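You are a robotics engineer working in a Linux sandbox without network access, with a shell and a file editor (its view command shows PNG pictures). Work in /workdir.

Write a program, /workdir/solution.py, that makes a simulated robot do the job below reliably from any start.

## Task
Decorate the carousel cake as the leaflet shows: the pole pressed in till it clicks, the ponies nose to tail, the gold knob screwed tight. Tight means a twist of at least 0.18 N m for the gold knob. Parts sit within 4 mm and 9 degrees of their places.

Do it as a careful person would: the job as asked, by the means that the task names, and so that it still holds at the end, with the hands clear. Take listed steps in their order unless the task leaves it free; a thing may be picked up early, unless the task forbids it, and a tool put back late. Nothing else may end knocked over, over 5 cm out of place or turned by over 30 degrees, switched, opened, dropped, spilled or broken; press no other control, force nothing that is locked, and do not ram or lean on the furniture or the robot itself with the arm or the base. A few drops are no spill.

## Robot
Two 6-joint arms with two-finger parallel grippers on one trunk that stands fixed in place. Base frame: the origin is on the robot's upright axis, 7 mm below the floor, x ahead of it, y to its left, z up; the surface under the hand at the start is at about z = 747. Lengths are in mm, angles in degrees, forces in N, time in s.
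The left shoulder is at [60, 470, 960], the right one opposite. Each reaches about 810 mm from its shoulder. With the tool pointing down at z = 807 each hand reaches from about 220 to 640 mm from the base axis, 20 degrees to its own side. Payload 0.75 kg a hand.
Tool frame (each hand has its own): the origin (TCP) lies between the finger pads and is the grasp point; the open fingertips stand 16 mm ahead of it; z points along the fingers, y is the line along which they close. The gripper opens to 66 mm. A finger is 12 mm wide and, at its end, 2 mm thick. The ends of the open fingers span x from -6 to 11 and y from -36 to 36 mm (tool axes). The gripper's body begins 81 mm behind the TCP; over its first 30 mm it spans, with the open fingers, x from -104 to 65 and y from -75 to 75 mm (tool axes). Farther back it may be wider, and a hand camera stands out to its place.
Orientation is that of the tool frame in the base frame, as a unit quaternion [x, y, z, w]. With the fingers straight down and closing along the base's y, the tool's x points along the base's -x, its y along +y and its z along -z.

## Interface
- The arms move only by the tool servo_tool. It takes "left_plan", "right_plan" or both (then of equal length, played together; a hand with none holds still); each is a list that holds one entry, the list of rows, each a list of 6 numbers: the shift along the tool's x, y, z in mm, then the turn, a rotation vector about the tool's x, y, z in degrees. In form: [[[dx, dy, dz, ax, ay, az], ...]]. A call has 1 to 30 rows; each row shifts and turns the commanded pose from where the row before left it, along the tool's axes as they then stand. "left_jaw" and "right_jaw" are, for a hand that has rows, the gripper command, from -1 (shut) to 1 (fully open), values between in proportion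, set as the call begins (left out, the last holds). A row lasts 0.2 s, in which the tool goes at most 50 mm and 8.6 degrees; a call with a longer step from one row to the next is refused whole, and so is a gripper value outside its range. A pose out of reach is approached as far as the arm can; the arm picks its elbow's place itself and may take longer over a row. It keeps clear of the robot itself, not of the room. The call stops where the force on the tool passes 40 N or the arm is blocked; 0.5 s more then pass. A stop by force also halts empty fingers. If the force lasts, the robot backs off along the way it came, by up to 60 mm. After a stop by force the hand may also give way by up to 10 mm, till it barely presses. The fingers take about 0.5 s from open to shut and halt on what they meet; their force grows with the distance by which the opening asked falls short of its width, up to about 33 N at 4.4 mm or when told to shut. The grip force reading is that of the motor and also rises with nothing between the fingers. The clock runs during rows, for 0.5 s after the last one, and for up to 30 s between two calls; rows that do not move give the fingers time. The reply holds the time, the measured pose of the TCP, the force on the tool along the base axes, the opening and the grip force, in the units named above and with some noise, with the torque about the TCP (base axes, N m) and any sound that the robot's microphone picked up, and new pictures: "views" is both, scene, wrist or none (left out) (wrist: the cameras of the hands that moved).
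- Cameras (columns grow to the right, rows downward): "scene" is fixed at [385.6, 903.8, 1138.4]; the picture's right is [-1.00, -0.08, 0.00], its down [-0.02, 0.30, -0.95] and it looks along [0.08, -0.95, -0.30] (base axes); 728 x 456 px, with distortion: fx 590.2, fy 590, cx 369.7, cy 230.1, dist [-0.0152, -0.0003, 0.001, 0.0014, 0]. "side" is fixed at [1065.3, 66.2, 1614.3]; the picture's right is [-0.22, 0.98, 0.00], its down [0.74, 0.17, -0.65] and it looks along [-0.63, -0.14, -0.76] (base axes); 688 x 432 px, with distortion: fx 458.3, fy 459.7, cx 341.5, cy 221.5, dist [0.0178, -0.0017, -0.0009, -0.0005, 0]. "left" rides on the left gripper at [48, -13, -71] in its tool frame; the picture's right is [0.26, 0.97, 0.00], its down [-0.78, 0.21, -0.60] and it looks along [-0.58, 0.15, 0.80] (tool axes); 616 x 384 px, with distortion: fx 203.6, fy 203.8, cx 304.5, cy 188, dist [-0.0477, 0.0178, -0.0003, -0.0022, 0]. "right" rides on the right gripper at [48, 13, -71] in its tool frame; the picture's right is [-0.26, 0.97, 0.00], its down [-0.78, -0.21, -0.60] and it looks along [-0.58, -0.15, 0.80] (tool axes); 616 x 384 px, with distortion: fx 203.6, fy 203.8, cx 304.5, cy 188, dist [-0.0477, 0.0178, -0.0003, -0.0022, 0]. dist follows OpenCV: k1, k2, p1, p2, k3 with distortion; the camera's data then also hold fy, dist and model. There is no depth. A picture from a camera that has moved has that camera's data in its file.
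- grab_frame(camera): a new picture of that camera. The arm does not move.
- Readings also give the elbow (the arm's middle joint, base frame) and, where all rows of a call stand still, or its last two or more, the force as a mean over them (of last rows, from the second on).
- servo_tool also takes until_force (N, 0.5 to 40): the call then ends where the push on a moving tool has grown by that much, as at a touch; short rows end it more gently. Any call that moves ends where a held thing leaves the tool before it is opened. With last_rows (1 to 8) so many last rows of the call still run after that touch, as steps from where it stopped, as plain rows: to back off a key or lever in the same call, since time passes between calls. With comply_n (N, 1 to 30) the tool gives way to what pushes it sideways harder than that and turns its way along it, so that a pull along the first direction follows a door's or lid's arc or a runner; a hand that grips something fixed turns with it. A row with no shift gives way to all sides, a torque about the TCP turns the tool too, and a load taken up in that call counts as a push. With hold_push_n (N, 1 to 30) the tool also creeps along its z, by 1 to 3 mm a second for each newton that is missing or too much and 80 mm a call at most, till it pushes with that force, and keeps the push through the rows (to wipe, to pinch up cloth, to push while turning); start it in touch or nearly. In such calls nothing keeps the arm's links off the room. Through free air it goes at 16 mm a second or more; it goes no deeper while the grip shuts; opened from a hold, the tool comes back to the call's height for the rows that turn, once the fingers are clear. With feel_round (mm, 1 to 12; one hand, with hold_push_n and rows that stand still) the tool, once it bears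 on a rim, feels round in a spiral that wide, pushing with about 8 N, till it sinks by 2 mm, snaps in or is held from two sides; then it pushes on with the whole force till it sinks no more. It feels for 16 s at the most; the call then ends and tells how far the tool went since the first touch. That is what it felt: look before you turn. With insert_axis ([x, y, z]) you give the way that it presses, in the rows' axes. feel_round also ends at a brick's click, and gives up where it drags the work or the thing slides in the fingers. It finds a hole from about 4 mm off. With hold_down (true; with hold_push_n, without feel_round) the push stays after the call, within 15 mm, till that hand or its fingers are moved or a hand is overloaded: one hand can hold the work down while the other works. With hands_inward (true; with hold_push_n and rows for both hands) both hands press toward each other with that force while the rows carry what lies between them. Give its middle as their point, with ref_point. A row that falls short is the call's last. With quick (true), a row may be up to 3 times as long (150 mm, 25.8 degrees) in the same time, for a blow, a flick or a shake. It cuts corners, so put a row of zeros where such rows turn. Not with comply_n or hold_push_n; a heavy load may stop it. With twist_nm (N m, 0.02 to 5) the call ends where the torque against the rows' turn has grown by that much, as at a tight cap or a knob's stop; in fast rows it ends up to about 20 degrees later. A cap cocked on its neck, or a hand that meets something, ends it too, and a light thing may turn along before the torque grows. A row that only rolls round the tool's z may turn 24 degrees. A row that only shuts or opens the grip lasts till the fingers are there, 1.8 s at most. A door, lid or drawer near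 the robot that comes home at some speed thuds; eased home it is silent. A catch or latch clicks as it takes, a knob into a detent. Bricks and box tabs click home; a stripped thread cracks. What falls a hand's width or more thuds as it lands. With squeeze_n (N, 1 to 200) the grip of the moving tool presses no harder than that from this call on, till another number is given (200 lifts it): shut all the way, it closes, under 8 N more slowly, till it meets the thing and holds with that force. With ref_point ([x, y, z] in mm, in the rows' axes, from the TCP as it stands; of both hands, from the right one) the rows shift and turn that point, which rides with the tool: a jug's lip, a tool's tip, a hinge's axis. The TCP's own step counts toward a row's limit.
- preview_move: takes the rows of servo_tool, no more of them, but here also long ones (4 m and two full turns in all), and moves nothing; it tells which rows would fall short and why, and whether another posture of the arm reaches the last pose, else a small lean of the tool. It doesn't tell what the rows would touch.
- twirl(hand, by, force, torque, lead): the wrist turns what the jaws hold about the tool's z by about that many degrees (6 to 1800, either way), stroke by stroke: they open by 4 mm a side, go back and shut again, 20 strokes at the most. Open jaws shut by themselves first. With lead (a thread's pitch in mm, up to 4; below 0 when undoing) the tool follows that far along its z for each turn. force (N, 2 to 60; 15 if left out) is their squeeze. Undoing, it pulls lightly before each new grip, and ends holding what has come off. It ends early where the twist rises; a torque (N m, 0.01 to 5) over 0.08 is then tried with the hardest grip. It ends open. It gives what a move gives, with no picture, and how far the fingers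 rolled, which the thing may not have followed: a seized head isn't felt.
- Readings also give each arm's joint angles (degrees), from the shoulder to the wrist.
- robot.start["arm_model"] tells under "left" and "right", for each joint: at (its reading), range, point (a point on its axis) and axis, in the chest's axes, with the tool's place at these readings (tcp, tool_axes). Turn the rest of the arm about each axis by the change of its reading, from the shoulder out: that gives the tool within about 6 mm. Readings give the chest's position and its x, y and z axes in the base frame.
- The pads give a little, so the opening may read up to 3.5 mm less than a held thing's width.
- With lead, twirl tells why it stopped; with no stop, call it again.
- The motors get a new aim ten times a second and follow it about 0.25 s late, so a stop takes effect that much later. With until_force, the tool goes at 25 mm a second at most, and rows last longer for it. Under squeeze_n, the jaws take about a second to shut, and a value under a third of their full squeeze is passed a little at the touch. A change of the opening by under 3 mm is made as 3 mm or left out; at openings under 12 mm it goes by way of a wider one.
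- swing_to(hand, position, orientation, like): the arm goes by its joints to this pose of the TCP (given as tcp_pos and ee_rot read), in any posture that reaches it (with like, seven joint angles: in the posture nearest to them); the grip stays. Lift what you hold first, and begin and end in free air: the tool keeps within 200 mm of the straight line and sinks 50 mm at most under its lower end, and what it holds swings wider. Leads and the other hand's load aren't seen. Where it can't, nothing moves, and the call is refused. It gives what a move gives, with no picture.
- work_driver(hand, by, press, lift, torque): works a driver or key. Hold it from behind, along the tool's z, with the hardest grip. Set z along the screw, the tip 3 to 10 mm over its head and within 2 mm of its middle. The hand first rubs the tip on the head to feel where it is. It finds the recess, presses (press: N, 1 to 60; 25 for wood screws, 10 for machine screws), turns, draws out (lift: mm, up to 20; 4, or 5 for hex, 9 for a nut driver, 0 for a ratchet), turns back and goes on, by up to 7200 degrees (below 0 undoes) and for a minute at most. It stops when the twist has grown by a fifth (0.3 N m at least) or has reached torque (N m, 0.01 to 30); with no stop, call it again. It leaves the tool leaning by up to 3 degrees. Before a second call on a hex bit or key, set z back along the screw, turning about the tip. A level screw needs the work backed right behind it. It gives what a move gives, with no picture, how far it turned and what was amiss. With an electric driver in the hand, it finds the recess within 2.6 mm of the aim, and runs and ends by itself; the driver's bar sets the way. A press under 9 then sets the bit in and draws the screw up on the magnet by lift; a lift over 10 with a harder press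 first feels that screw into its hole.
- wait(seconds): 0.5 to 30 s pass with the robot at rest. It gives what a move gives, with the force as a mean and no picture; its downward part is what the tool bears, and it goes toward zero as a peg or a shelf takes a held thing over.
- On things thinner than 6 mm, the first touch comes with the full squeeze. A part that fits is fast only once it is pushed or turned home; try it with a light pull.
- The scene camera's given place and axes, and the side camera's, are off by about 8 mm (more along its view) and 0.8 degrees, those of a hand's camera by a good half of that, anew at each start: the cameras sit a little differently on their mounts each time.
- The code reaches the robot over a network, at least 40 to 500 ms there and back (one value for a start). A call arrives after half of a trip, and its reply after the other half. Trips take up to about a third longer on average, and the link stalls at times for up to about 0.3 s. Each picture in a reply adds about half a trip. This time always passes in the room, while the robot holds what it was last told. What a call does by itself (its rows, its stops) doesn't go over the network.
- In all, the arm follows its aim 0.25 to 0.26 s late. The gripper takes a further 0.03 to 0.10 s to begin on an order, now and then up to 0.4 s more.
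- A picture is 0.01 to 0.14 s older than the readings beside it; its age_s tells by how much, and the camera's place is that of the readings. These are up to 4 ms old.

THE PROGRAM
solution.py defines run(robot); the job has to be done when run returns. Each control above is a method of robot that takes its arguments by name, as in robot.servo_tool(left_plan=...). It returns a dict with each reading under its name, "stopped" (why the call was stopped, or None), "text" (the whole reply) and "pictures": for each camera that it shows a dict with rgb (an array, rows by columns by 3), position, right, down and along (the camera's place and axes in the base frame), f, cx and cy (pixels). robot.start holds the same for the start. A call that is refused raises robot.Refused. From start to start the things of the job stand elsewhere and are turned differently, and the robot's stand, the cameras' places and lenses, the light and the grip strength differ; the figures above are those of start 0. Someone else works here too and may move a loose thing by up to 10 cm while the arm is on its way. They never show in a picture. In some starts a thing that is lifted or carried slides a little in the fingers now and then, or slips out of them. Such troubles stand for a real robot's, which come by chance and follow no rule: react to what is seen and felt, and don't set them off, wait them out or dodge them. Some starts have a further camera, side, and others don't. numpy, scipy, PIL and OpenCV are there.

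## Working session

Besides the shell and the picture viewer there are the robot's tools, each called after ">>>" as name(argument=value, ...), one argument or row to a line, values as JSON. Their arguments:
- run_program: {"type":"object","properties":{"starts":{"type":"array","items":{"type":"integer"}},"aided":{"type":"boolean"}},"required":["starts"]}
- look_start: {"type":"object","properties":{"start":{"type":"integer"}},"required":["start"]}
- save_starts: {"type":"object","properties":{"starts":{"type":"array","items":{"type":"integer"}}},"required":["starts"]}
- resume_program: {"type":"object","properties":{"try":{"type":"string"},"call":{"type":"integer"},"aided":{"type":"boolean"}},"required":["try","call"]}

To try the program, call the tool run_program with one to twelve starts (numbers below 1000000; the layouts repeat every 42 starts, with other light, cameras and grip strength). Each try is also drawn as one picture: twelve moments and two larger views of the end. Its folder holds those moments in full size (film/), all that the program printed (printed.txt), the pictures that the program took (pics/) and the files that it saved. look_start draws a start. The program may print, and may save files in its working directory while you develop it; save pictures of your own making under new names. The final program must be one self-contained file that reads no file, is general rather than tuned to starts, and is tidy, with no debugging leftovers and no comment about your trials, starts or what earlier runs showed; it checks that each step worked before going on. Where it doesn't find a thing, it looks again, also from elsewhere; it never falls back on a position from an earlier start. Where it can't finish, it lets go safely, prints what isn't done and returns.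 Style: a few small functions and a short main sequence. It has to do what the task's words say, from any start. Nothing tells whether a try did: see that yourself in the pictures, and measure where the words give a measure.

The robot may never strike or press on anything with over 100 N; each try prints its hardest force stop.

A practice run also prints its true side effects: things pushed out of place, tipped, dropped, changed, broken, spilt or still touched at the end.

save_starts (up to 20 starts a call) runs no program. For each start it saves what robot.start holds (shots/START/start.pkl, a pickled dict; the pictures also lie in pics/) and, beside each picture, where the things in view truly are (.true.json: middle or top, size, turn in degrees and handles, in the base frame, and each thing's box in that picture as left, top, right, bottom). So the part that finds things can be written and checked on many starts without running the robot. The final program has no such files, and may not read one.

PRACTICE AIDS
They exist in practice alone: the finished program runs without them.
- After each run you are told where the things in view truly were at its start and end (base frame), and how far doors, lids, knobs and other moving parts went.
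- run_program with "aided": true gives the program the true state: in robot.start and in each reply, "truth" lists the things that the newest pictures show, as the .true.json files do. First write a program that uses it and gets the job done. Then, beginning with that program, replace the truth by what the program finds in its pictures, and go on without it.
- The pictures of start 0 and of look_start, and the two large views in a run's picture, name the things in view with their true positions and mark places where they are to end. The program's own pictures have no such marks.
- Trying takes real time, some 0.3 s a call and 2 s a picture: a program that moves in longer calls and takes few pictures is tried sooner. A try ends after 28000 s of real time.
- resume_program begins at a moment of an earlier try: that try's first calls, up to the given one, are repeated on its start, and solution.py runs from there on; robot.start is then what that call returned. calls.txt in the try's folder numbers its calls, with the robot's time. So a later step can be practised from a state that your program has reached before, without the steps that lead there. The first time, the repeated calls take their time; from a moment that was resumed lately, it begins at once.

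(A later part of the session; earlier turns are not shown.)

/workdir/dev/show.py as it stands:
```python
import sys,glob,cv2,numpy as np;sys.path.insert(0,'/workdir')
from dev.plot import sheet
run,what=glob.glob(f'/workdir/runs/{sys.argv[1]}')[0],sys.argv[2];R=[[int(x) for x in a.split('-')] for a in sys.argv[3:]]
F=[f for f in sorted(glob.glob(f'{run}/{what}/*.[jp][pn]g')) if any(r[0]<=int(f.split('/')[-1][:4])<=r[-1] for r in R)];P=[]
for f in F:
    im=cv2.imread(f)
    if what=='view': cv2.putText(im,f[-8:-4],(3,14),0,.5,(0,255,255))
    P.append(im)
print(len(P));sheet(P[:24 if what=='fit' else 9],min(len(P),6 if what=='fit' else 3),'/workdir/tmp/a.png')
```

```bash
cd /workdir && cat src/f_scene*; cat src/b_shapes2*
```

```text
# ---------------------------------------------------------------- finding the things

GRID = 4.0
CLEARLY_SEEN, FAINTLY_SEEN = 0.58, 0.3
REDNESS = np.array([0, 1, -1])
WORK_AREA = (170, -820), (960, 680)


@dataclass(eq=False)
class Thing:
    kind: Kind
    pose: np.ndarray
    base: "Thing" = None    # what it stands in or on
    height: float = 0.0     # at which its foot rests there
    lost: bool = False
    done: bool = False

    @property
    def place(self):
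        return self.pose[:3, 3]

    def is_at(self, pose):
        """Whether it stands there, however it is turned. A thing that goes in deep is centred by its place."""
        error = inv(pose) @ self.pose
        return norm(error[:3, 3]) < (7 if self.kind.depth > 5 else 3.5) and tilt_of(error) < 12

    def turn_to(self, pose):
        """The least turn after which it looks as it would at that pose."""
        return wrap(yaw_of(inv(self.pose) @ pose), self.kind.period or 1)

    def pose_like(self, pose):
        """Of the poses at which it looks as it does now, the one nearest to that pose."""
        return self.pose @ turn("z", yaw_of(inv(self.pose) @ pose) - self.turn_to(pose))


class Mosaic:
    """The views laid together from above: how much each spot at a height over the table has a colour."""

    def __init__(self, views, known, table, low, high):
        self.masks, self.layers = {view: view.uncovered(known) for view in views}, {}
        self.grid = np.dstack(np.meshgrid(*map(np.arange, low, high, (GRID, GRID)), table, indexing="ij"))

    def layer(self, height, colour):
        if (height, colour) not in self.layers:
            total, count = 0.0, 0.7
            for view, mask in self.masks.items():
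                pixels = view.project(self.grid + height * UP).astype(np.float32)
                tones = view.tones(pixels)
                weight = cv2.remap(mask, pixels, None, cv2.INTER_NEAREST) * (1 - likeness(tones, COLOUR["hand"]))
                total, count = total + weight * likeness(tones, colour) ** 2, count + weight
            self.layers[height, colour] = total / count
        return self.layers[height, colour]

    def match(self, shape, pose):
        """For each spot, how much more the shape's colours show within its outline than round it."""
        points, colours = shape.top_view(pose, GRID)
        met, rise = np.isfinite(points[..., 2]), 8 * (1 + shape.radius // 100)
        distance, nearest = ndimage.distance_transform_edt(~met, return_indices=True)
        heights, colours = np.round(points[..., 2][tuple(nearest)] / rise) * rise, colours[tuple(nearest)]
        marks, halo = met & (colours != COLOUR["unknown"]), ~met & (distance < 3.5)
        kernel = (marks / marks.sum() - halo / halo.sum()).astype(np.float32)
        return sum(cv2.filter2D(self.layer(height, colour), -1, kernel * (heights == height) * (colours == colour))
                   for height, colour in set(zip(heights[marks], colours[marks])))

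    def candidates(self, shape, postures, count):
        """The likeliest poses of the shape."""
        scores = np.array([self.match(shape, pose) for pose in postures])
        best = scores.max(0)
        for _ in range(count):
            i, j = np.unravel_index(best.argmax(), best.shape)
            yield shift(*self.grid[i, j]) @ postures[scores[:, i, j].argmax()]
            best[norm(self.grid - self.grid[i, j], axis=-1) < 20] = 0

    def table_spots(self):
        """Points on the table top, well inside its edges."""
        patches = ndimage.label(ndimage.binary_opening(self.layer(0, COLOUR["table"]) > 0.4, iterations=2))[0]
        cells = np.argwhere(patches.T == np.bincount(patches[patches > 0]).argmax())
        top = cv2.fillConvexPoly(np.zeros(patches.shape, np.uint8), cv2.convexHull(cells.astype(np.int32)), 1)
        return self.grid[::3, ::3][ndimage.binary_erosion(top, iterations=8)[::3, ::3]]


def postures(kind):
    """The ways in which a thing may stand on the table, and those in which it may lie there.

    The barrel's ends are alike: the one that lies nearer to the robot counts as its top.
    """
    standing = [] if kind in HOLES else [np.eye(4)]
    rolls = (90, -90)[:1 + bool(kind.period)] if kind.grips and not kind.wide else ()
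    lying = [shift(z=kind.shape.size[1] / 2) @ turn("x", roll) for roll in rolls]
    step = min(30, 900 / kind.shape.radius) + 3
    return ([turn("z", yaw) @ pose for pose in standing for yaw in np.arange(0, kind.period or 1, step)],
            [turn("z", yaw) @ pose for pose in lying for yaw in np.arange(180 * (kind is BARREL), 360, step / 2)])


class Scene:
    """Where the arms, the table and the things on it are."""

    def __init__(self, arms):
        self.arms, self.ground, self.table, self.spots = arms, Thing(PLINTH, np.eye(4)), 742.0, None
        self.things = [self.ground] + [Thing(kind, np.eye(4), lost=True) for kind in KIT]

    def __getitem__(self, kind):
        return next(thing for thing in self.things if thing.kind is kind)

    def on(self, base):
        return [thing for thing in self.things if thing.base is base]

    def bodies(self, *but):
        return [(thing.kind.shape, thing.pose) for thing in self.things if not thing.lost and thing not in but]

    def other(self, arm):
        return self.arms[arm is self.arms[0]]

    def cloud(self, *but):
        return np.concatenate([apply(pose, shape.cloud) for shape, pose in self.bodies(*but)])

    def look(self, arm):
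        view, other = arm.snap(), self.other(arm)
        view.blockers += other.bodies(other.joints, other.opening)
        if arm.held:
            self.move(arm.held, arm.tool @ arm.grip)
        return view

    def locate(self, thing, views, spread, frame=None):
        """Correct a thing's pose from the views, if need be by a wider search. False if they do not show it."""
        start, others, needed = thing.pose, self.bodies(thing), FAINTLY_SEEN
        for spin, scale in [(spin, 1) for spin in (0, *thing.kind.spins)] + [(0, 2.5)]:
            if scale == 1 or needed < CLEARLY_SEEN + 0.1:
                pose, seen = fit_shape(thing.kind.shape, start @ turn("z", spin), np.multiply(spread, scale), views,
                                       others, self.table, frame)
                if seen > needed:
                    self.move(thing, pose)
                    needed = seen + 0.1
        return needed > FAINTLY_SEEN

    def rises(self, thing, guesses, stray, views):
        """For each guess at how far a thing is above its pose: how well it is seen near there, and how far above."""
        spread, others = [1.5, 1.5, stray, 1.2, 1.2, 4 * bool(thing.kind.period)], self.bodies(thing)
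        for guess in guesses:
            pose, seen = fit_shape(thing.kind.shape, shift(z=guess) @ thing.pose, spread, views, others, self.table)
            yield seen, (pose - thing.pose)[2, 3]

    def move(self, thing, pose):
        """Give a thing a new pose; what stands on it goes along."""
        for other in self.on(thing):
            self.move(other, pose @ inv(thing.pose) @ other.pose)
        thing.pose = pose

    def put(self, thing, base, seat):
        """Note that a thing is at this pose in the frame of its base."""
        self.move(thing, base.pose @ seat)
        thing.base, thing.height, thing.lost = base, base.height + seat[2, 3], False

    def vacant(self, thing, pose):
        middle = apply(pose, thing.kind.shape.middle)
        return all(norm(apply(other, shape.middle) - middle) > 12 for shape, other in self.bodies(thing))

    def best_fit(self, thing, poses, spread, views):
        """The best of the fits that begin at these poses; None unless the views bear it out."""
        fits = [fit_shape(thing.kind.shape, pose, spread, views, self.bodies(thing), self.table)
                for pose in poses if self.vacant(thing, pose)]
        fits = [(pose, seen) for pose, seen in fits
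                if seen > CLEARLY_SEEN and self.vacant(thing, pose) and right_tint(thing.kind, pose, views)]
        return max(fits, key=lambda fit: fit[1])[0] if fits else None

    def try_poses(self, thing, base, poses, spread, views):
        pose = self.best_fit(thing, poses, spread, views) if thing.lost else None
        if pose is not None:
            self.put(thing, base, inv(base.pose) @ pose)


def right_tint(kind, pose, views):
    """False for a pony at whose pose the views show sugar of the other colour."""
    if kind not in PONIES:
        return True
    points = apply(pose, [[(-11, 0, 41), (8, 0, 38), (11, 0, 49), (15, 0, 55)]])
    tones = np.concatenate([view.tones(view.project(points))[view.shows(view.project(points))] for view in views])
    pink = np.average(tones @ REDNESS, weights=likeness(tones, COLOUR["sugar"]) ** 2) > 0.12
    return pink == (kind is PINK_PONY)


def search_holes(scene, thing, views):
    spread = [1.5, 1.5, 1, 2.5, 2.5, 20 * bool(thing.kind.period)]
    for kind, holes in HOLES[thing.kind].items():
        for hole in holes:
            poses = [scene[kind].pose @ upright(hole, yaw + 30) for yaw in np.arange(0, thing.kind.period or 1, 60)]
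            scene.try_poses(thing, scene[kind], poses, spread, views)


def search_table(scene, thing, views):
    kind, mosaic = thing.kind, Mosaic(views, scene.bodies(), scene.table, *WORK_AREA)
    spreads = [5, 5, 8 if kind is CAKE else 1.5, 0, 0, 5 * bool(kind.period)], [5, 5, 1.5, 3, 3, 5]
    for poses, spread in zip(postures(kind), spreads):
        if thing.lost and poses:
            scene.try_poses(thing, scene.ground, mosaic.candidates(kind.shape, poses, 6), spread, views)


def presence(scene, meringue, places, views):
    """For each place on the board, the share of the sights of it that show the meringue's colour."""
    colours = [meringue.kind.shape.colours[0], COLOUR["board"], COLOUR["ring"], COLOUR["table"]]
    points, votes, count = places[:, None] + circle(4, 10, 5), 1, 2
    for view in views:
        pixels, behind = view.project(points), trace(view, scene.bodies(meringue), points.reshape(-1, 3), scene.table)[1]
        clear = view.shows(pixels) & np.isin(behind, colours[1:]).reshape(len(places), -1)
        nearest = np.argmin([colour_misfit(view.tones(pixels), colour) for colour in colours], axis=0)
        votes, count = votes + (clear & (nearest == 0)).sum(1), count + clear.sum(1)
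    return votes / count


def search_board(scene, meringue, views):
    cake, seats = scene[CAKE], np.concatenate([circle(radius, BOARD, 180) for radius in range(110, 140, 4)])
    seats = seats[KDTree(scene.cloud(cake)).query(apply(cake.pose, seats))[0] > 14]
    shares = presence(scene, meringue, apply(cake.pose, seats), views)
    if shares.max() > 0.7:
        near = norm(seats - seats[shares.argmax()], axis=1) < 20
        scene.put(meringue, cake, shift(*np.average(seats, axis=0, weights=near * shares ** 4)))


def search_cake(scene, views):
    """Find the cake, keeping its rings' numbers, and take the table's height from it."""
    cake, before = scene[CAKE], scene[CAKE].pose
    search_table(scene, cake, views)
    if not cake.lost:
        scene.move(cake, cake.pose_like(before))
        scene.table = cake.place[2]
        scene.spots = Mosaic(views, [], scene.table, *WORK_AREA).table_spots()


def search(scene, views):
    """Look in the views for the things that are lost. Gives those that still are."""
    if scene[CAKE].lost:
        search_cake(scene, views)
    for thing in scene.things:
        if thing.lost and thing.base not in (None, scene.ground) and thing.kind not in MERINGUES:
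            scene.try_poses(thing, thing.base, [thing.pose @ turn("z", spin) for spin in (0, *thing.kind.spins)],
                            [1.5, 1.5, 1, 1.2, 1.2, 4 * bool(thing.kind.period)], views)
        if thing.lost and thing.kind in HOLES:
            search_holes(scene, thing, views)
        if thing.lost and thing.kind in MERINGUES and not scene[CAKE].lost:
            search_board(scene, thing, views)
        if thing.lost and thing.kind is not CAKE:
            search_table(scene, thing, views)
    return [thing for thing in scene.things if thing.lost]


def saddle_misfit(scene, pose, views):
    """With the deck at this pose, how badly the red saddles of the ponies set on it agree with the views."""
    scene.move(scene[DECK], pose)
    bodies = scene.bodies(*[pony for pony in scene.on(scene[DECK]) if not pony.done])
    region, misfit = np.mgrid[-9:9:3, -9:10:3, 39:50:5].reshape(3, -1).T, 0
    points = np.array([apply(pose @ seat, region) for seat in PONY_SEATS])
    for view in views:
        pixels, colours = view.project(points), trace(view, bodies, points.reshape(-1, 3), scene.table)[1]
        seen, expected = (np.sqrt((red & view.shows(pixels)).sum(1) + 1) for red in
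                          (view.tones(pixels) @ REDNESS > 0.4, colours.reshape(6, -1) == COLOUR["red"]))
        misfit += (np.where(seen < expected, 1, 0.08) * (seen - expected) ** 2).sum()   # other things are red too
    return misfit


def follow_deck(scene, views):
    """See by the ponies on it whether the deck has spun on by whole sockets."""
    start = scene[DECK].pose
    spin = min(range(-180, 180, 60),
               key=lambda angle: saddle_misfit(scene, start @ turn("z", angle), views) + np.sqrt(abs(angle) / 2))
    scene.move(scene[DECK], start @ turn("z", spin))


def clear_of_deck(scene, pony, views):
    """Whether the views show the deck with its sockets below the foot of the lifted pony."""
    seen, rise = max(scene.rises(scene[DECK], (0, 18, 28), 4, views))
    return seen > CLEARLY_SEEN and (pony.place - scene[DECK].place)[2] - rise > 17


@lru_cache(maxsize=None)
def hand_shape(opening, camera_side=0):
    """The fingers, the gripper and the wrist in the tool's frame; with a side, the hand camera too."""
    solids = []
    for side in (-1, 1):
        loops = [rectangle(x0, x1, side * (opening / 2 + inner), side * (opening / 2 + outer), z)
                 for x0, x1, inner, outer, z in ((-3, 7.5, 0, 2.5, 16), (-8.5, 13, 0, 8, 0), (-28, 31, 4, 25, -45),
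                                                 (-24, 24, 5, 26, -81))]
        solids += lofted("hand", loops)
    solids += [box("hand", -36, 32, -75, 75, -104, -81), box("hand", -45, 28, -38, 38, -235, -104),
               box("hand", -120, -70, -25, 25, -140, -88), box("hand", -70, -45, -22, 22, -140, -112)]
    if camera_side:
        solids.append(box("hand", 32, 68, -25 * camera_side, -camera_side, -88, -70))
    return Shape(solids, spacing=12)


def lofted(colour, loops):
    return [(colour, low, high) for low, high in zip(loops, loops[1:])]


def cake_shape():
    solids = [drum("board", 141.5, 0, BOARD, sides=48), drum("grey", 13, 40, 90)]
    section = [(r, 0, z) for r, z in ((22, BOARD), (94, BOARD), (104, 30), (104, 50), (96, 68), (79, 81), (58, 83),
                                      (38, 74), (22, 52))]
    solids += lofted("cake", [apply(turn("z", angle), section) for angle in range(0, 361, 20)])
    for ring in RINGS:
        solids += [drum("ring", 17.7, BOARD, 16.5, at=ring, sides=12),
                   drum("board", 13.1, 16.5, 16.55, at=ring, sides=12)]
    shape = Shape(solids)
    radii = norm(shape.points[:, :2], axis=1)
    shape.sharp = (radii > 105) | (radii < 20) & (shape.points[:, 2] > 65)   # the sponge has no exact outline
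    return shape


def deck_shape():
    return Shape([drum("sky", 74, 0, 4, sides=48), drum("sky", 12, 4, 16), drum("hole", 5.5, 16, 16.05)]
                 + [drum("gold", 7.1, 4, 17, at=socket, sides=16) for socket in SOCKETS])


def canopy_shape():
    solids = [drum("white", 78, 0, 7.5, sides=32), drum("white", 78, 7.5, 21.7, 12, sides=32),
              drum("white", 12, 21.7, 36), drum("hole", 5.5, 36, 36.05)]
    section = [[12.05, 0, 21.75], [78.05, 0, 7.55], [78.05, 0, 0], [12.05, 0, 0]]
    for stripe in range(0, 360, 45):
        solids += lofted("red", [apply(turn("z", stripe + angle), section) for angle in (0, 11.25, 22.5)])
    return Shape(solids)


def pony_shape():
    return Shape([
        drum("gold", 2.45, 0, 80, sides=12),
        plate("sugar", 11, (-16, 42.5), (-12.4, 46.4), (8.5, 46.2), (12, 42.5), (12.6, 35), (9.4, 33), (-12, 32.8),
              (-14.8, 35)),
        plate("sugar", 8.3, (-15.2, 35.8), (-9.6, 31.7), (-15.7, 24.1), (-18.6, 25.1)),
        plate("sugar", 8.3, (8.1, 32.1), (13.3, 35.1), (17.2, 26.8), (15, 25.2)),
        plate("sugar", 8.1, (4, 45.3), (12.8, 40), (16, 55), (12, 59.8)),
        plate("sugar", 8.1, (12.8, 61.3), (21.7, 51.3), (20.2, 48), (12.8, 52.8)),
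        plate("red", 11.9, (-6.7, 47), (4.4, 47), (3.3, 39), (-5.5, 39)),
        plate("brown", 5, (-15.7, 45.4), (-21.2, 42), (-20.8, 33.7), (-14.9, 34.5)),
        plate("brown", 5, (2.7, 47), (8.5, 58.5), (11.5, 58.5), (6, 47))])


def holder_shape(x, y, height, holes, radius):
    return Shape([box("wood", -x, x, -y, y, 0, height)]
                 + [drum("hole", radius, height, height + 0.05, at=hole, sides=12) for hole in holes], spacing=3)


def meringue_shape(colour):
    return Shape(lofted(colour, [circle(r, z, 16) for r, z in ((11, 0), (12, 7), (11.1, 15), (6.2, 22), (0.8, 29))]))


@dataclass(eq=False)
class Kind:
    """A sort of thing, and how it is handled. Its frame has the origin at the middle of its foot."""
    name: str
    shape: Shape
    period: float = 0       # the least turn after which it looks the same; 0 if it is round
    grips: tuple = ()       # the heights down to which the fingertips may reach to grip it, the best first
    width: float = 0        # its width there
    depth: float = 0        # how far it goes into or onto its place
    squeeze: float = 200
    spins: tuple = ()       # turns to try when it is looked for, since it spins easily

    @property
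    def stands(self):
        """Whether it can stand on the bare table."""
        return self.width > 20

    @property
    def wide(self):
        """Whether it hides what is under it from the hand that holds it."""
        return self.shape.size[0] > 100


FINGERTIPS = Shape([("finger", rectangle(-3, 7.5, side * 33, side * 35.5, 16),
                     rectangle(-5.7, 10.2, side * 33, side * 38.2, 8)) for side in (-1, 1)], spacing=0.7)
FOREARM_SHAPE = Shape([box("hand", -30, 30, -35, 35, -30, FOREARM + 25)], spacing=15)
BOARD = 12.0
RINGS = circle(122.4, BOARD, 8, phase=22.5)
SOCKETS = circle(54, 4, 6)
PONY_SEATS = [upright(socket, 60 * number + 90) for number, socket in enumerate(SOCKETS)]
RACK_HOLES = [(x, y, 4) for x in (-28, 28) for y in (78, 0, -78)]
BLOCK_HOLES = circle(28, 4, 2)

PLINTH = Kind("robot's plinth", Shape([box("hand", 110, 190, -600, 600, z, z + 9) for z in (790, 808, 826)], spacing=10))
CAKE = Kind("cake", cake_shape(), 45, (84,), 26)
LEAFLET = Kind("leaflet", Shape([plate("white", 422, (0, 0), (154, 267), (157, 265), (4, 0))], spacing=6), 360)
RACK = Kind("rack", holder_shape(48, 108.5, 19, RACK_HOLES, 3), 180)
BLOCK = Kind("block", holder_shape(55, 26, 31, BLOCK_HOLES, 3), 180)
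PINK_MERINGUE = Kind("pink meringue", meringue_shape("pink"), 0, (5.5,), 24, 3, 5)
YELLOW_MERINGUE = Kind("yellow meringue", meringue_shape("yellow"), 0, (5.5,), 24, 3, 5)
POLE = Kind("pole", Shape([drum("white", 5, 0, 170), drum("white", 12, 22, 34)]), 0, (37,), 10, 22)
DECK = Kind("deck", deck_shape(), 60, (6.5,), 24, 136, spins=(-15, 15, 30))
BARREL = Kind("barrel", Shape([drum("white", 15, 0, 72), drum("hole", 5.5, -0.05, 72.05)]
                              + [drum("gold", 15.1, z - 1.3, z + 1.3) for z in (6.5, 36, 65.5)]), 0, (50, 36), 30, 120)
PINK_PONY = Kind("pink pony", pony_shape(), 360, (64,), 5, 13)
WHITE_PONY = Kind("white pony", pony_shape(), 360, (64,), 5, 13)
CANOPY = Kind("canopy", canopy_shape(), 45, (24,), 24, 48, spins=(-15, 15))
KNOB = Kind("knob", Shape([drum("gold", 13.8, 0, 13.5), drum("gold", 8, 13.5, 27.5)]), 0, (3,), 27, 6)
FLAG = Kind("flag", Shape([drum("white", 2.5, 0, 54, sides=12), plate("blue", 2, (2, 34), (27, 44), (2, 54))]),
            360, (36,), 5, 14, spins=(-25, 25, -50, 50))

KIT = ([CAKE, LEAFLET, DECK, CANOPY, RACK, BLOCK, BARREL, KNOB, POLE, FLAG]
       + [PINK_PONY, WHITE_PONY] * 3 + [PINK_MERINGUE, YELLOW_MERINGUE] * 4)
PONIES, MERINGUES = (PINK_PONY, WHITE_PONY), (PINK_MERINGUE, YELLOW_MERINGUE)
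HOLES = {POLE: {BLOCK: BLOCK_HOLES + 5 * UP}, FLAG: {BLOCK: BLOCK_HOLES},
         **dict.fromkeys(PONIES, {RACK: RACK_HOLES, DECK: SOCKETS})}
```

```bash
cd /workdir && python dev/show.py 088_start460 view 47 103 156 && cp tmp/a.png tmp/b.png && python dev/show.py 088_start460 fit 47 103 156 && sed -n '50,62p;158,166p' runs/088_start460/calls.txt | cut -c1-250
```

```text
3
3
50 108.8 s servo_tool
51 109.6 s servo_tool
52 110.6 s servo_tool
53 111.4 s servo_tool
54 112.2 s servo_tool
55 114.0 s servo_tool
56 115.6 s servo_tool
57 121.8 s servo_tool
58 122.8 s servo_tool
59 124.6 s servo_tool
60 128.3 s servo_tool
61 132.7 s servo_tool
62 132.8 s grab_frame
158 325.5 s servo_tool
159 326.5 s servo_tool
160 328.6 s servo_tool
161 330.2 s servo_tool
162 338.4 s servo_tool
163 339.4 s servo_tool
164 341.2 s servo_tool
165 345.7 s servo_tool
166 350.4 s servo_tool
```

View /workdir/tmp/b.png

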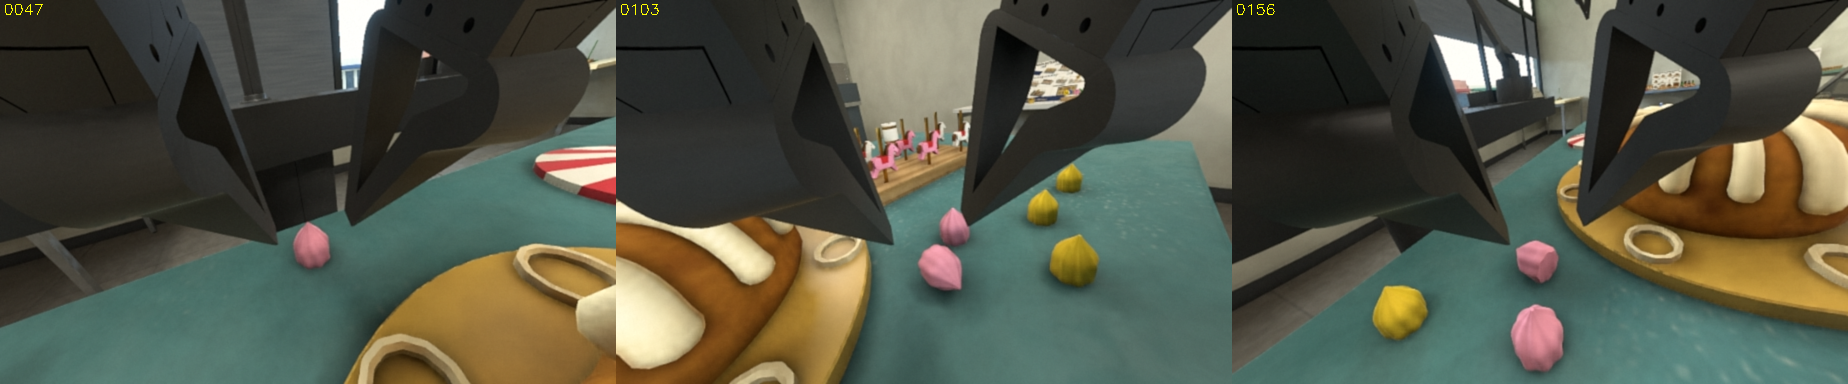

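View /workdir/tmp/a.png

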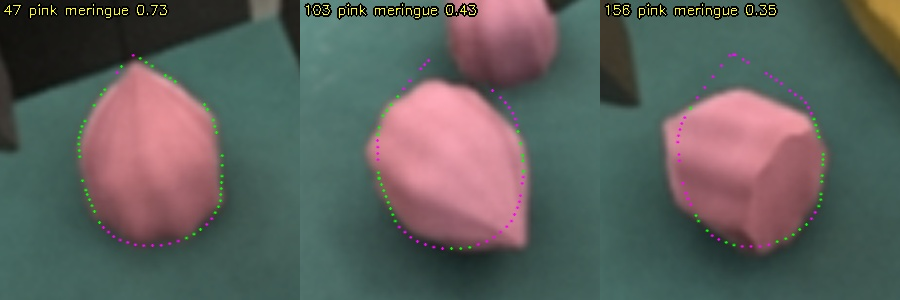

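```bash
cd /workdir && cat src/c_vision* src/e_cal*; ls runs/088_start460/view | tr '\n' ' '
```

```text
# ---------------------------------------------------------------- seeing

class View:
    """One picture of a hand camera; pose is the camera's, blockers are the robot's shapes with their poses."""

    def __init__(self, picture, pose=None, blockers=()):
        self.rgb, self.pose, self.blockers = picture["rgb"], pose, list(blockers)
        self.focus = np.array([picture["f"], picture.get("fy", picture["f"])])
        self.centre = np.array([picture["cx"], picture["cy"]]) - 0.5
        self.lens = np.array(picture.get("dist", np.zeros(5)), float)
        self.cast = np.zeros(3, np.float32)
        self.cast = colour_cast(self.tones(np.mgrid[:self.rgb.shape[1]:6, :self.rgb.shape[0]:6].T))

    def project(self, points):
        return self.project_local((points - self.pose[:3, 3]) @ self.pose[:3, :3])

    def project_local(self, points):
        depth = np.maximum(points[..., 2], 0.3 * norm(points, axis=-1))
        x, y = points[..., 0] / depth, points[..., 1] / depth
        k1, k2, p1, p2, k3 = self.lens
        square = x * x + y * y
        gain = 1 + square * (k1 + square * (k2 + square * k3))
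        return np.stack([x * gain + 2 * p1 * x * y + p2 * (square + 2 * x * x),
                         y * gain + 2 * p2 * x * y + p1 * (square + 2 * y * y)], -1) * self.focus + self.centre

    def shows(self, pixels, border=4):
        return ((pixels > border) & (pixels < np.array(self.rgb.shape[1::-1]) - 1 - border)).all(-1)

    def uncovered(self, bodies):
        """A mask of the pixels on which none of the bodies (shape, pose) falls."""
        mask = np.ones(self.rgb.shape[:2], np.uint8)
        for shape, pose in bodies:
            for corners in shape.corners:
                cv2.fillConvexPoly(mask, cv2.convexHull(self.project(apply(pose, corners)).round().astype(np.int32)), 0)
        return cv2.erode(mask, None)

    def sample(self, pixels):
        """The picture's values at a two-dimensional array of pixels."""
        return cv2.remap(self.rgb, pixels.astype(np.float32), None, cv2.INTER_LINEAR,
                         borderMode=cv2.BORDER_REPLICATE).astype(np.float32)

    def tones(self, pixels):
        """Like sample, in the palette's terms."""
        mix = np.array([[1 / 3, 1, 0], [1 / 3, -1, 1], [1 / 3, 0, -1]], np.float32)
        return np.log(self.sample(pixels) + 12) @ mix - self.cast


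def colour_misfit(tones, colour):
    return (((tones - COLOUR_MEAN[colour]) / COLOUR_SPREAD[colour]) ** 2).sum(-1)


def colour_cast(tones):
    """How far a picture's tones lie off the palette's: roughly by the hand and the table, then finely by the table."""
    def having(colour, tint, misfit):
        return tones[colour_misfit(tones - tint, COLOUR[colour]) < misfit] - COLOUR_MEAN[COLOUR[colour]]

    tint = max(np.outer(np.linspace(-0.2, 0.2, 11), [0, 1, 0]),
               key=lambda tint: len(having("hand", tint, 3)) + len(having("table", tint, 3)))
    return np.median(np.r_[having("table", tint, 5), [tint] * 60], axis=0).astype(np.float32)


def likeness(tones, colour):
    return 1 / (1 + (colour_misfit(tones, colour) / 12) ** 2)


def trace(view, bodies, points, table):
    """Distance and colour of what the camera sees toward each point, among the bodies (shape, pose)."""
    origin = view.pose[:3, 3]
    rays = unit(points - origin)
    distance = (table - origin[2]) / np.minimum(rays[:, 2], -1e-6)
    behind = norm((origin + rays * distance[:, None] - points)[:, :2], axis=1)
    colour = np.where(behind < 120, COLOUR["table"], COLOUR["unknown"])
    distance += 20
    for shape, pose in bodies + view.blockers:
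        reach, tint = shape.cast((origin - pose[:3, 3]) @ pose[:3, :3], rays @ pose[:3, :3])
        colour, distance = np.where(reach < distance, tint, colour), np.minimum(reach, distance)
    return distance, colour


class Outline:
    """The colour edges that a shape at a pose should show in a view."""

    def __init__(self, view, shape, pose, others, table, most=260):
        self.view = view
        sight = shape.points - apply(inv(pose), view.pose[:3, 3])
        rim = (sight * shape.faces[0]).sum(1) * (sight * shape.faces[1]).sum(1) < 0
        pixels = view.project(apply(pose, shape.points))
        chosen = np.flatnonzero(rim & shape.sharp & view.shows(pixels))
        chosen = chosen[np.sort(np.unique(pixels[chosen] // 2 @ [1, 1000], return_index=True)[1])]
        chosen = chosen[::len(chosen) // (3 * most) + 1]
        points, depth = apply(pose, shape.points[chosen]), norm(sight[chosen], axis=1)
        tangents = shape.tangents[chosen] @ pose[:3, :3].T
        aside = unit(np.cross(points - view.pose[:3, 3], tangents)) * depth[:, None] * 1.4 / view.focus[0]
        reach, colours = trace(view, others + [(shape, pose)], np.r_[points - aside, points + aside,
                                                                     points - aside / 8, points + aside / 8], table)
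        reach, colours = reach.reshape(4, -1), colours.reshape(4, -1)
        by_hand = (colours == COLOUR["hand"]) & (reach < depth + 3)
        colours = np.where(colours == COLOUR["hand"], COLOUR["unknown"], colours)
        good = ((colours[0] != colours[1]) & (colours[:2] == colours[2:]).all(0) & ~by_hand.any(0)
                & (reach[2:].max(0) > depth - 1))
        good = np.flatnonzero(good)[::good.sum() // most + 1]
        normals = unit(view.project(points + 0.1 * tangents) - pixels[chosen]) @ [[0, 1], [-1, 0]]
        normals *= np.sign((normals * (view.project(points + aside) - pixels[chosen])).sum(1))[:, None]
        self.points, self.normals, self.colours = shape.points[chosen][good], normals[good], colours[:2, good]

    def pixels(self, pose):
        return self.view.project(apply(pose, self.points))

    def strength(self, pixels, gap):
        """How much the picture looks like each edge at these pixels (tries by edges by 2), from 0 to 1."""
        first, second = self.colours
        before, after = (self.view.tones(pixels + side * gap * self.normals) for side in (-1, 1))
        swapped = (np.sqrt(colour_misfit(after, first)) + np.sqrt(colour_misfit(before, second))
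                   - np.sqrt(colour_misfit(before, first)) - np.sqrt(colour_misfit(after, second)))
        contrast = np.tanh(norm(before - after, axis=-1) / 0.2)
        return likeness(before, first) * likeness(after, second) * contrast * np.clip(swapped / 2.5, 0, 1)

    def measure(self, pose, span):
        """For each edge: how far along its normal it is seen, how clearly, and which side is the brighter."""
        steps = np.arange(-span - 2, span + 2.1, 0.5)
        pixels = self.pixels(pose) + steps[:, None, None] * self.normals
        score = self.strength(pixels, 1.5)
        values = ndimage.gaussian_filter1d(self.view.sample(pixels), 1.2, axis=0, order=1, mode="nearest")
        slope = norm(values, axis=-1)
        peak = (slope >= np.roll(slope, 1, 0)) & (slope > np.roll(slope, -1, 0)) & (abs(steps) <= span)[:, None]
        best = (score * peak * np.sqrt(slope) * np.exp(-0.5 * (steps[:, None] / span) ** 2)).argmax(0)
        each = np.arange(len(best))
        left, top, right = (slope[best + k, each] for k in (-1, 0, 1))
        offset = steps[best] + 0.25 * np.clip((right - left) / (2 * top - left - right + 1e-6), -1, 1)
        return offset, (score * peak)[best, each], np.tanh(values[best, each].sum(1) / 10)


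def search_pose(outlines, posed, guess, spread, rng):
    """Random search, narrowing round by round, for the change of pose that lays the outlines on edges."""
    for scale, gap in ((1.0, 3.0), (0.45, 2.0), (0.2, 1.5)):
        tries = guess + np.r_[np.zeros((1, 6)), rng.normal(size=(350, 6))] * spread * scale
        poses = np.array([posed(change) for change in tries])
        score = -0.004 * ((tries / spread) ** 2).sum(1) * sum(len(outline.points) for outline in outlines)
        for outline in outlines:
            points = outline.points @ poses[:, :3, :3].transpose(0, 2, 1) + poses[:, None, :3, 3]
            score += outline.strength(outline.view.project(points), gap).sum(1)
        guess = tries[score.argmax()]
    return guess


def refine_pose(outlines, posed, guess, spread, span):
    """One robust least-squares step; each view may also be shifted a little and its bright things swollen."""
    matrix, vector, hits = np.diag(spread ** -2.0), -guess / spread ** 2, []
    for outline in outlines:
        offset, clarity, brighter = outline.measure(posed(guess), span)
        base = outline.pixels(posed(guess))
        slopes = [((outline.pixels(posed(guess + 0.01 * axis)) - base) * outline.normals).sum(1) / 0.01
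                  for axis in np.eye(6)]
        slopes = np.c_[np.transpose(slopes), outline.normals, brighter]
        weight = clarity / (1 + (2.5 * offset / span) ** 2) / 0.7 ** 2
        full, pull = slopes.T @ (slopes * weight[:, None]), slopes.T @ (weight * offset)
        leak = full[:6, 6:] @ inv(full[6:, 6:] + np.eye(3) / 0.3 ** 2)
        matrix, vector = matrix + full[:6, :6] - leak @ full[6:, :6], vector + pull[:6] - leak @ pull[6:]
        hits += list((clarity > 0.15) & (abs(offset) < 1.3))
    return guess + np.linalg.solve(matrix, vector), np.sum(hits) / (len(hits) + 4)


def fit_shape(shape, pose, spread, views, others, table, frame=None):
    """Fit a shape to the views near a pose. spread: how far it may lie off, along and about the frame's axes.

    Gives the pose and the share of its edges that were seen there.
    """
    frame = upright(pose[:3, 3]) if frame is None else frame
    spread, local = np.maximum(spread, 1e-3), inv(frame) @ pose
    guess, seen, rng = np.zeros(6), 0.0, np.random.default_rng(0)

    def posed(change):
        return frame @ from_row(change) @ local

    for spans in ((), (4, 3, 3), (2.5, 2, 2, 2)):
        outlines = [Outline(view, shape, posed(guess), others, table, 260 if spans else 90) for view in views]
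        outlines = [outline for outline in outlines if len(outline.points) > 5]
        if not spans:
            guess = search_pose(outlines, posed, guess, spread, rng)
        for span in spans:
            guess, seen = refine_pose(outlines, posed, guess, spread, span)
    return posed(guess), seen


# ---------------------------------------------------------------- calibration

# Place of the tool, azimuth and lean, mirrored for the right hand.
SURVEY = [(250, 80, 1020, 0, 3), (330, 180, 1000, -35, 25), (410, 140, 1000, -40, 4), (470, 210, 1010, -105, 10),
          (480, 320, 1000, 0, -8), (400, 240, 1010, 70, 12), (520, 480, 1000, -10, -5), (470, 560, 1000, -80, 25),
          (330, 330, 1040, -40, 48), (250, 380, 1010, 5, 3)]


def features(view):
    """The directions (camera axes) and descriptors of the small features in a view."""
    def ray(pixels):
        flat = (pixels - [340, 240]) / 600
        square = (flat ** 2).sum(-1, keepdims=True)
        return np.concatenate([2 * flat, 1 - square], -1) / (1 + square)

    source = view.project_local(ray(np.dstack(np.meshgrid(np.arange(680.0), np.arange(480.0)))))
    grey = cv2.remap(cv2.cvtColor(view.rgb, cv2.COLOR_RGB2GRAY), source.astype(np.float32), None, cv2.INTER_CUBIC,
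                     borderMode=cv2.BORDER_REPLICATE)
    sift = cv2.SIFT_create(2000, contrastThreshold=0.012, enable_precise_upscale=True)
    spots, looks = sift.detectAndCompute(grey, view.shows(source).astype(np.uint8))
    small = np.array([spot.size < 9 for spot in spots])
    return ray(np.array([spot.pt for spot in spots]))[small], np.sqrt(looks / looks.sum(1)[:, None])[small]


def match_features(views):
    """Rows of two view numbers and the two directions in which they show the same feature of the room."""
    found, rows = [features(view) for view in views], []
    for (i, (rays, looks)), (j, (other_rays, other_looks)) in combinations(enumerate(found), 2):
        similar = looks @ other_looks.T
        each, partner = np.arange(len(looks)), similar.argmax(1)
        mutual, best = similar.argmax(0)[partner] == each, similar[each, partner]
        similar[each, partner] = 0
        on_hand = norm(rays - other_rays[partner], axis=1) < 0.02
        good = mutual & (1 - best < 0.6 * (1 - similar.max(1))) & ~on_hand
        rows.append(np.c_[np.full((good.sum(), 2), [i, j]), rays[good], other_rays[partner[good]]])
    return np.concatenate(rows)


def calibrate(arms, readings, views):
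    """Find the arms' faults that make the lines of sight to each feature meet; readings and views go by arm."""
    matches = match_features(sum(views, []))
    first, second = matches[:, :2].T.astype(int)

    def misses(faults):
        cameras = np.concatenate(list(map(Arm.camera_at, arms, readings, np.split(faults, 2))))
        one = np.einsum("nij,nj->ni", cameras[first, :3, :3], matches[:, 2:5])
        two = np.einsum("nij,nj->ni", cameras[second, :3, :3], matches[:, 5:])
        base = cameras[first, :3, 3] - cameras[second, :3, 3]
        across, other = np.cross(base, one), np.cross(base, two)
        return views[0][0].focus[0] * (across * two).sum(1) / np.sqrt((across ** 2 + other ** 2).sum(1))

    spread = np.tile(FAULT_SPREAD, 2)
    faults = 0 * spread
    for scale in (10, 8, 6, 4, 3, 2, 1.5, 1, 0.7, 0.5, 0.4) + (0.3,) * 6:
        miss = misses(faults)
        slopes = np.transpose([(misses(faults + 1e-4 * axis) - miss) / 1e-4 for axis in np.eye(len(faults))])
        weight = 1 / (scale + miss ** 2 / (4 * scale)) ** 2
        matrix = slopes.T @ (slopes * weight[:, None]) + np.diag(spread ** -2.0)
        faults -= np.linalg.solve(matrix, slopes.T @ (weight * miss) + faults / spread ** 2)
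    return np.split(faults, 2)


def adopt_faults(arm, faults, readings, views):
    """Take on the faults, measure where the fingertips are, and give the views their true poses."""
    for view in views:
        view.pose, view.blockers = arm.mount @ from_row(faults), []
    arm.faults, arm.tips = faults, fit_shape(FINGERTIPS, np.eye(4), [1, 1, 2, 0, 0, 0], views, [], -1e4)[0]
    for view, reading in zip(views, readings):
        view.pose = arm.camera_at(reading, faults)
        view.blockers = arm.bodies(reading + joint_error(faults, reading), arm.opening, False)


def lookouts(arm, aside=0, higher=0):
    return [arm.solve_nearest(shift(x, arm.side * y - 60 + aside, z + higher) @ pointing(arm.side * azimuth, lean))
            for x, y, z, azimuth, lean in SURVEY]


def survey(arms):
    """Look over the table with both hands from high up, calibrate them, and give the views."""
    readings, views = np.zeros((2, len(SURVEY), 6)), [[], []]
    for arm in arms[::-1]:
        arm.sweep([HOME])
    for index, arm in enumerate(arms):
        for number, joints in enumerate(lookouts(arm)):
            arm.sweep([joints])
            views[index].append(arm.snap())
            readings[index, number] = arm.reading
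        arm.sweep([HOME])
    for share in zip(arms, calibrate(arms, readings, views), readings, views):
        adopt_faults(*share)
    return sum(views, [])
0047.pkl 0047.png 0062.pkl 0062.png 0064.pkl 0064.png 0066.pkl 0066.png 0068.pkl 0068.png 0070.pkl 0070.png 0072.pkl 0072.png 0074.pkl 0074.png 0076.pkl 0076.png 0078.pkl 0078.png 0080.pkl 0080.png 0083.pkl 0083.png 0085.pkl 0085.png 0087.pkl 0087.png 0089.pkl 0089.png 0091.pkl 0091.png 0093.pkl 0093.png 0095.pkl 0095.png 0097.pkl 0097.png 0099.pkl 0099.png 0101.pkl 0101.png 0103.pkl 0103.png 0115.pkl 0115.png 0117.pkl 0117.png 0119.pkl 0119.png 0121.pkl 0121.png 0123.pkl 0123.png 0125.pkl 0125.png 0127.pkl 0127.png 0129.pkl 0129.png 0131.pkl 0131.png 0133.pkl 0133.png 0136.pkl 0136.png 0138.pkl 0138.png 0140.pkl 0140.png 0142.pkl 0142.png 0144.pkl 0144.png 0146.pkl 0146.png 0148.pkl 0148.png 0150.pkl 0150.png 0152.pkl 0152.png 0154.pkl 0154.png 0156.pkl 0156.png 0167.pkl 0167.png 0169.pkl 0169.png 0171.pkl 0171.png 0173.pkl 0173.png 0175.pkl 0175.png 0177.pkl 0177.png 0179.pkl 0179.png 0181.pkl 0181.png 0183.pkl 0183.png 0185.pkl 0185.png 0188.pkl 0188.png 0190.pkl 0190.png 0192.pkl 0192.png 0194.pkl 0194.png 0196.pkl 0196.png 0198.pkl 0198.png 0200.pkl 0200.png 0202.pkl 0202.png 0204.pkl 0204.png 0206.pkl 0206.png 0209.pkl 0209.png 0211.pkl 0211.png 0213.pkl 0213.png 0215.pkl 0215.png 0217.pkl 0217.png 0219.pkl 0219.png 0221.pkl 0221.png 0223.pkl 0223.png 0225.pkl 0225.png 0227.pkl 0227.png 0230.pkl 0230.png 0232.pkl 0232.png 0234.pkl 0234.png 0236.pkl 0236.png 0238.pkl 0238.png 0240.pkl 0240.png 0242.pkl 0242.png 0244.pkl 0244.png 0246.pkl 0246.png 0248.pkl 0248.png 0251.pkl 0251.png 0253.pkl 0253.png 0255.pkl 0255.png 0257.pkl 0257.png 0259.pkl 0259.png 0261.pkl 0261.png 0263.pkl 0263.png 0265.pkl 0265.png 0267.pkl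 0267.png 0269.pkl 0269.png 0272.pkl 0272.png 0274.pkl 0274.png 0276.pkl 0276.png 0278.pkl 0278.png 0280.pkl 0280.png 0282.pkl 0282.png 0284.pkl 0284.png 0286.pkl 0286.png 0288.pkl 0288.png 0290.pkl 0290.png 
```

```bash
cd /workdir && grep -c "left the tool" runs/08[0-8]*/printed.txt | grep -v ":0"; grep -h "left the tool" runs/08[0-8]*/printed.txt | sed -E 's/.*row ([0-9]+).*/\1/' | sort -n | tr '\n' ' '; echo; grep -B6 -A3 "TROUBLE.*left the tool" runs/088_start448/log.txt | cut -c1-170; nproc; cat dev/lib.py
```

```text
runs/081_start36/printed.txt:1
runs/081_start40/printed.txt:1
runs/084_start73/printed.txt:1
runs/084_start78/printed.txt:1
runs/088_start448/printed.txt:2
runs/088_start460/printed.txt:2
1 4 4 5 5 6 20 27 
[977]   locate canopy 1 seen 0.98  d [ 0.7  -0.99 -0.95] dtilt 0.0 at [411.48 249.32 732.71] tilt 0.0 yaw 25.9
[979]   settle 2.5 calls 2 err [-0.47 -0.38 -2.09]
[980]   settle 1 calls 1 err [-0.45 -0.77  0.45]
[981]   grasp opening 23.1
[982]   glide {} err [ 0.18  1.03 -0.85] F [4.0, -4.0, -5.9] open 23.1
[983] REPLY servo_tool {'heard': 'thud', 'stopped in row 6 (left hand)': 'the held thing left the tool; the commanded pose is now the measured one'} stopped in row 6 (lef
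[983] TROUBLE the left arm stopped in row 6 (left hand): the held thing left the tool; the commanded pose is now the measured one
[985]   glide {} err [ 0.47  0.56 -2.93] F [-14.4, 14.3, -6.1] open 33.9
[1026]   locate cake 20 seen 0.86  d [ 0.11 -0.05  0.54] dtilt 0.0 at [479.52   2.32 733.81] tilt 0.0 yaw -2.1
[1026]   locate leaflet 20 seen 0.89  d [ 0.18  0.09 -2.11] dtilt 0.0 at [750.1  -38.94 732.46] tilt 0.0 yaw -2.8
--
[1033]   locate canopy 1 seen 0.95  d [-0.34  1.09 -0.96] dtilt 0.0 at [443.13 234.29 732.95] tilt 0.0 yaw 23.7
[1034]   settle 2.5 calls 1 err [ 1.38 -0.38  1.45]
[1035]   settle 1 calls 1 err [-0.09 -0.95 -0.26]
[1036]   grasp opening 22.2
[1037]   glide {} err [ 0.98 -0.25 -0.89] F [7.0, -1.3, -4.8] open 22.8
[1038] REPLY servo_tool {'stopped in row 1 (left hand)': 'the held thing left the tool; the commanded pose is now the measured one'} stopped in row 1 (left hand): the hel
[1038] TROUBLE the left arm stopped in row 1 (left hand): the held thing left the tool; the commanded pose is now the measured one
[1040]   glide {} err [-2.97  0.51 -3.19] F [-2.9, -0.2, -5.4] open 33.9
[1081]   locate cake 20 seen 0.87  d [0.03 0.15 0.52] dtilt 0.0 at [479.56   2.47 733.79] tilt 0.0 yaw -2.1
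[1081]   locate leaflet 20 seen 0.88  d [ 0.03 -0.19 -2.08] dtilt 0.0 at [750.13 -39.12 732.5 ] tilt 0.0 yaw -2.7
2
import glob,pickle,sys,time
exec(compile(''.join(open(f).read() for f in sorted(glob.glob('/workdir/src/*.py'))),'/workdir/tmp/all.py','exec'))
open('/workdir/tmp/all.py','w').write(''.join(open(f).read() for f in sorted(glob.glob('/workdir/src/*.py'))))
np.set_printoptions(precision=2,suppress=True,linewidth=170)
from dev.plot import sheet,panel
def overlay(view,bodies,table,size=400,others=[],centre=None,half=None,label=''):
    O=[(Outline(view,s,p,others+[b for b in bodies if b[1] is not p],table),p) for s,p in bodies];O=[(o,p) for o,p in O if len(o.points)]
    px=np.concatenate([o.pixels(p) for o,p in O]) if O else np.array([[100,0],[500,384.]])
    c=(px.min(0)+px.max(0))/2 if centre is None else view.project(np.array(centre,float));half=half or np.ptp(px,axis=0).max()/2+8;s=size/2/half
    im=cv2.warpAffine(view.rgb[...,::-1],np.array([[-s,0,size/2+s*c[0]],[0,-s,size/2+s*c[1]]]),(size,size),flags=cv2.INTER_CUBIC)
    for o,p in O:
        off,cl,_=o.measure(p,2)
        for a,ok in zip(o.pixels(p),(cl>.15)&(abs(off)<1.3)): cv2.circle(im,tuple(((size/2-s*(a-c))*4).round().astype(int)),4,(0,255,0) if ok else (255,0,255),-1,cv2.LINE_AA,2)
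    cv2.putText(im,label,(3,14),0,.45,(0,0,0),3);cv2.putText(im,label,(3,14),0,.45,(0,255,255));return im
```

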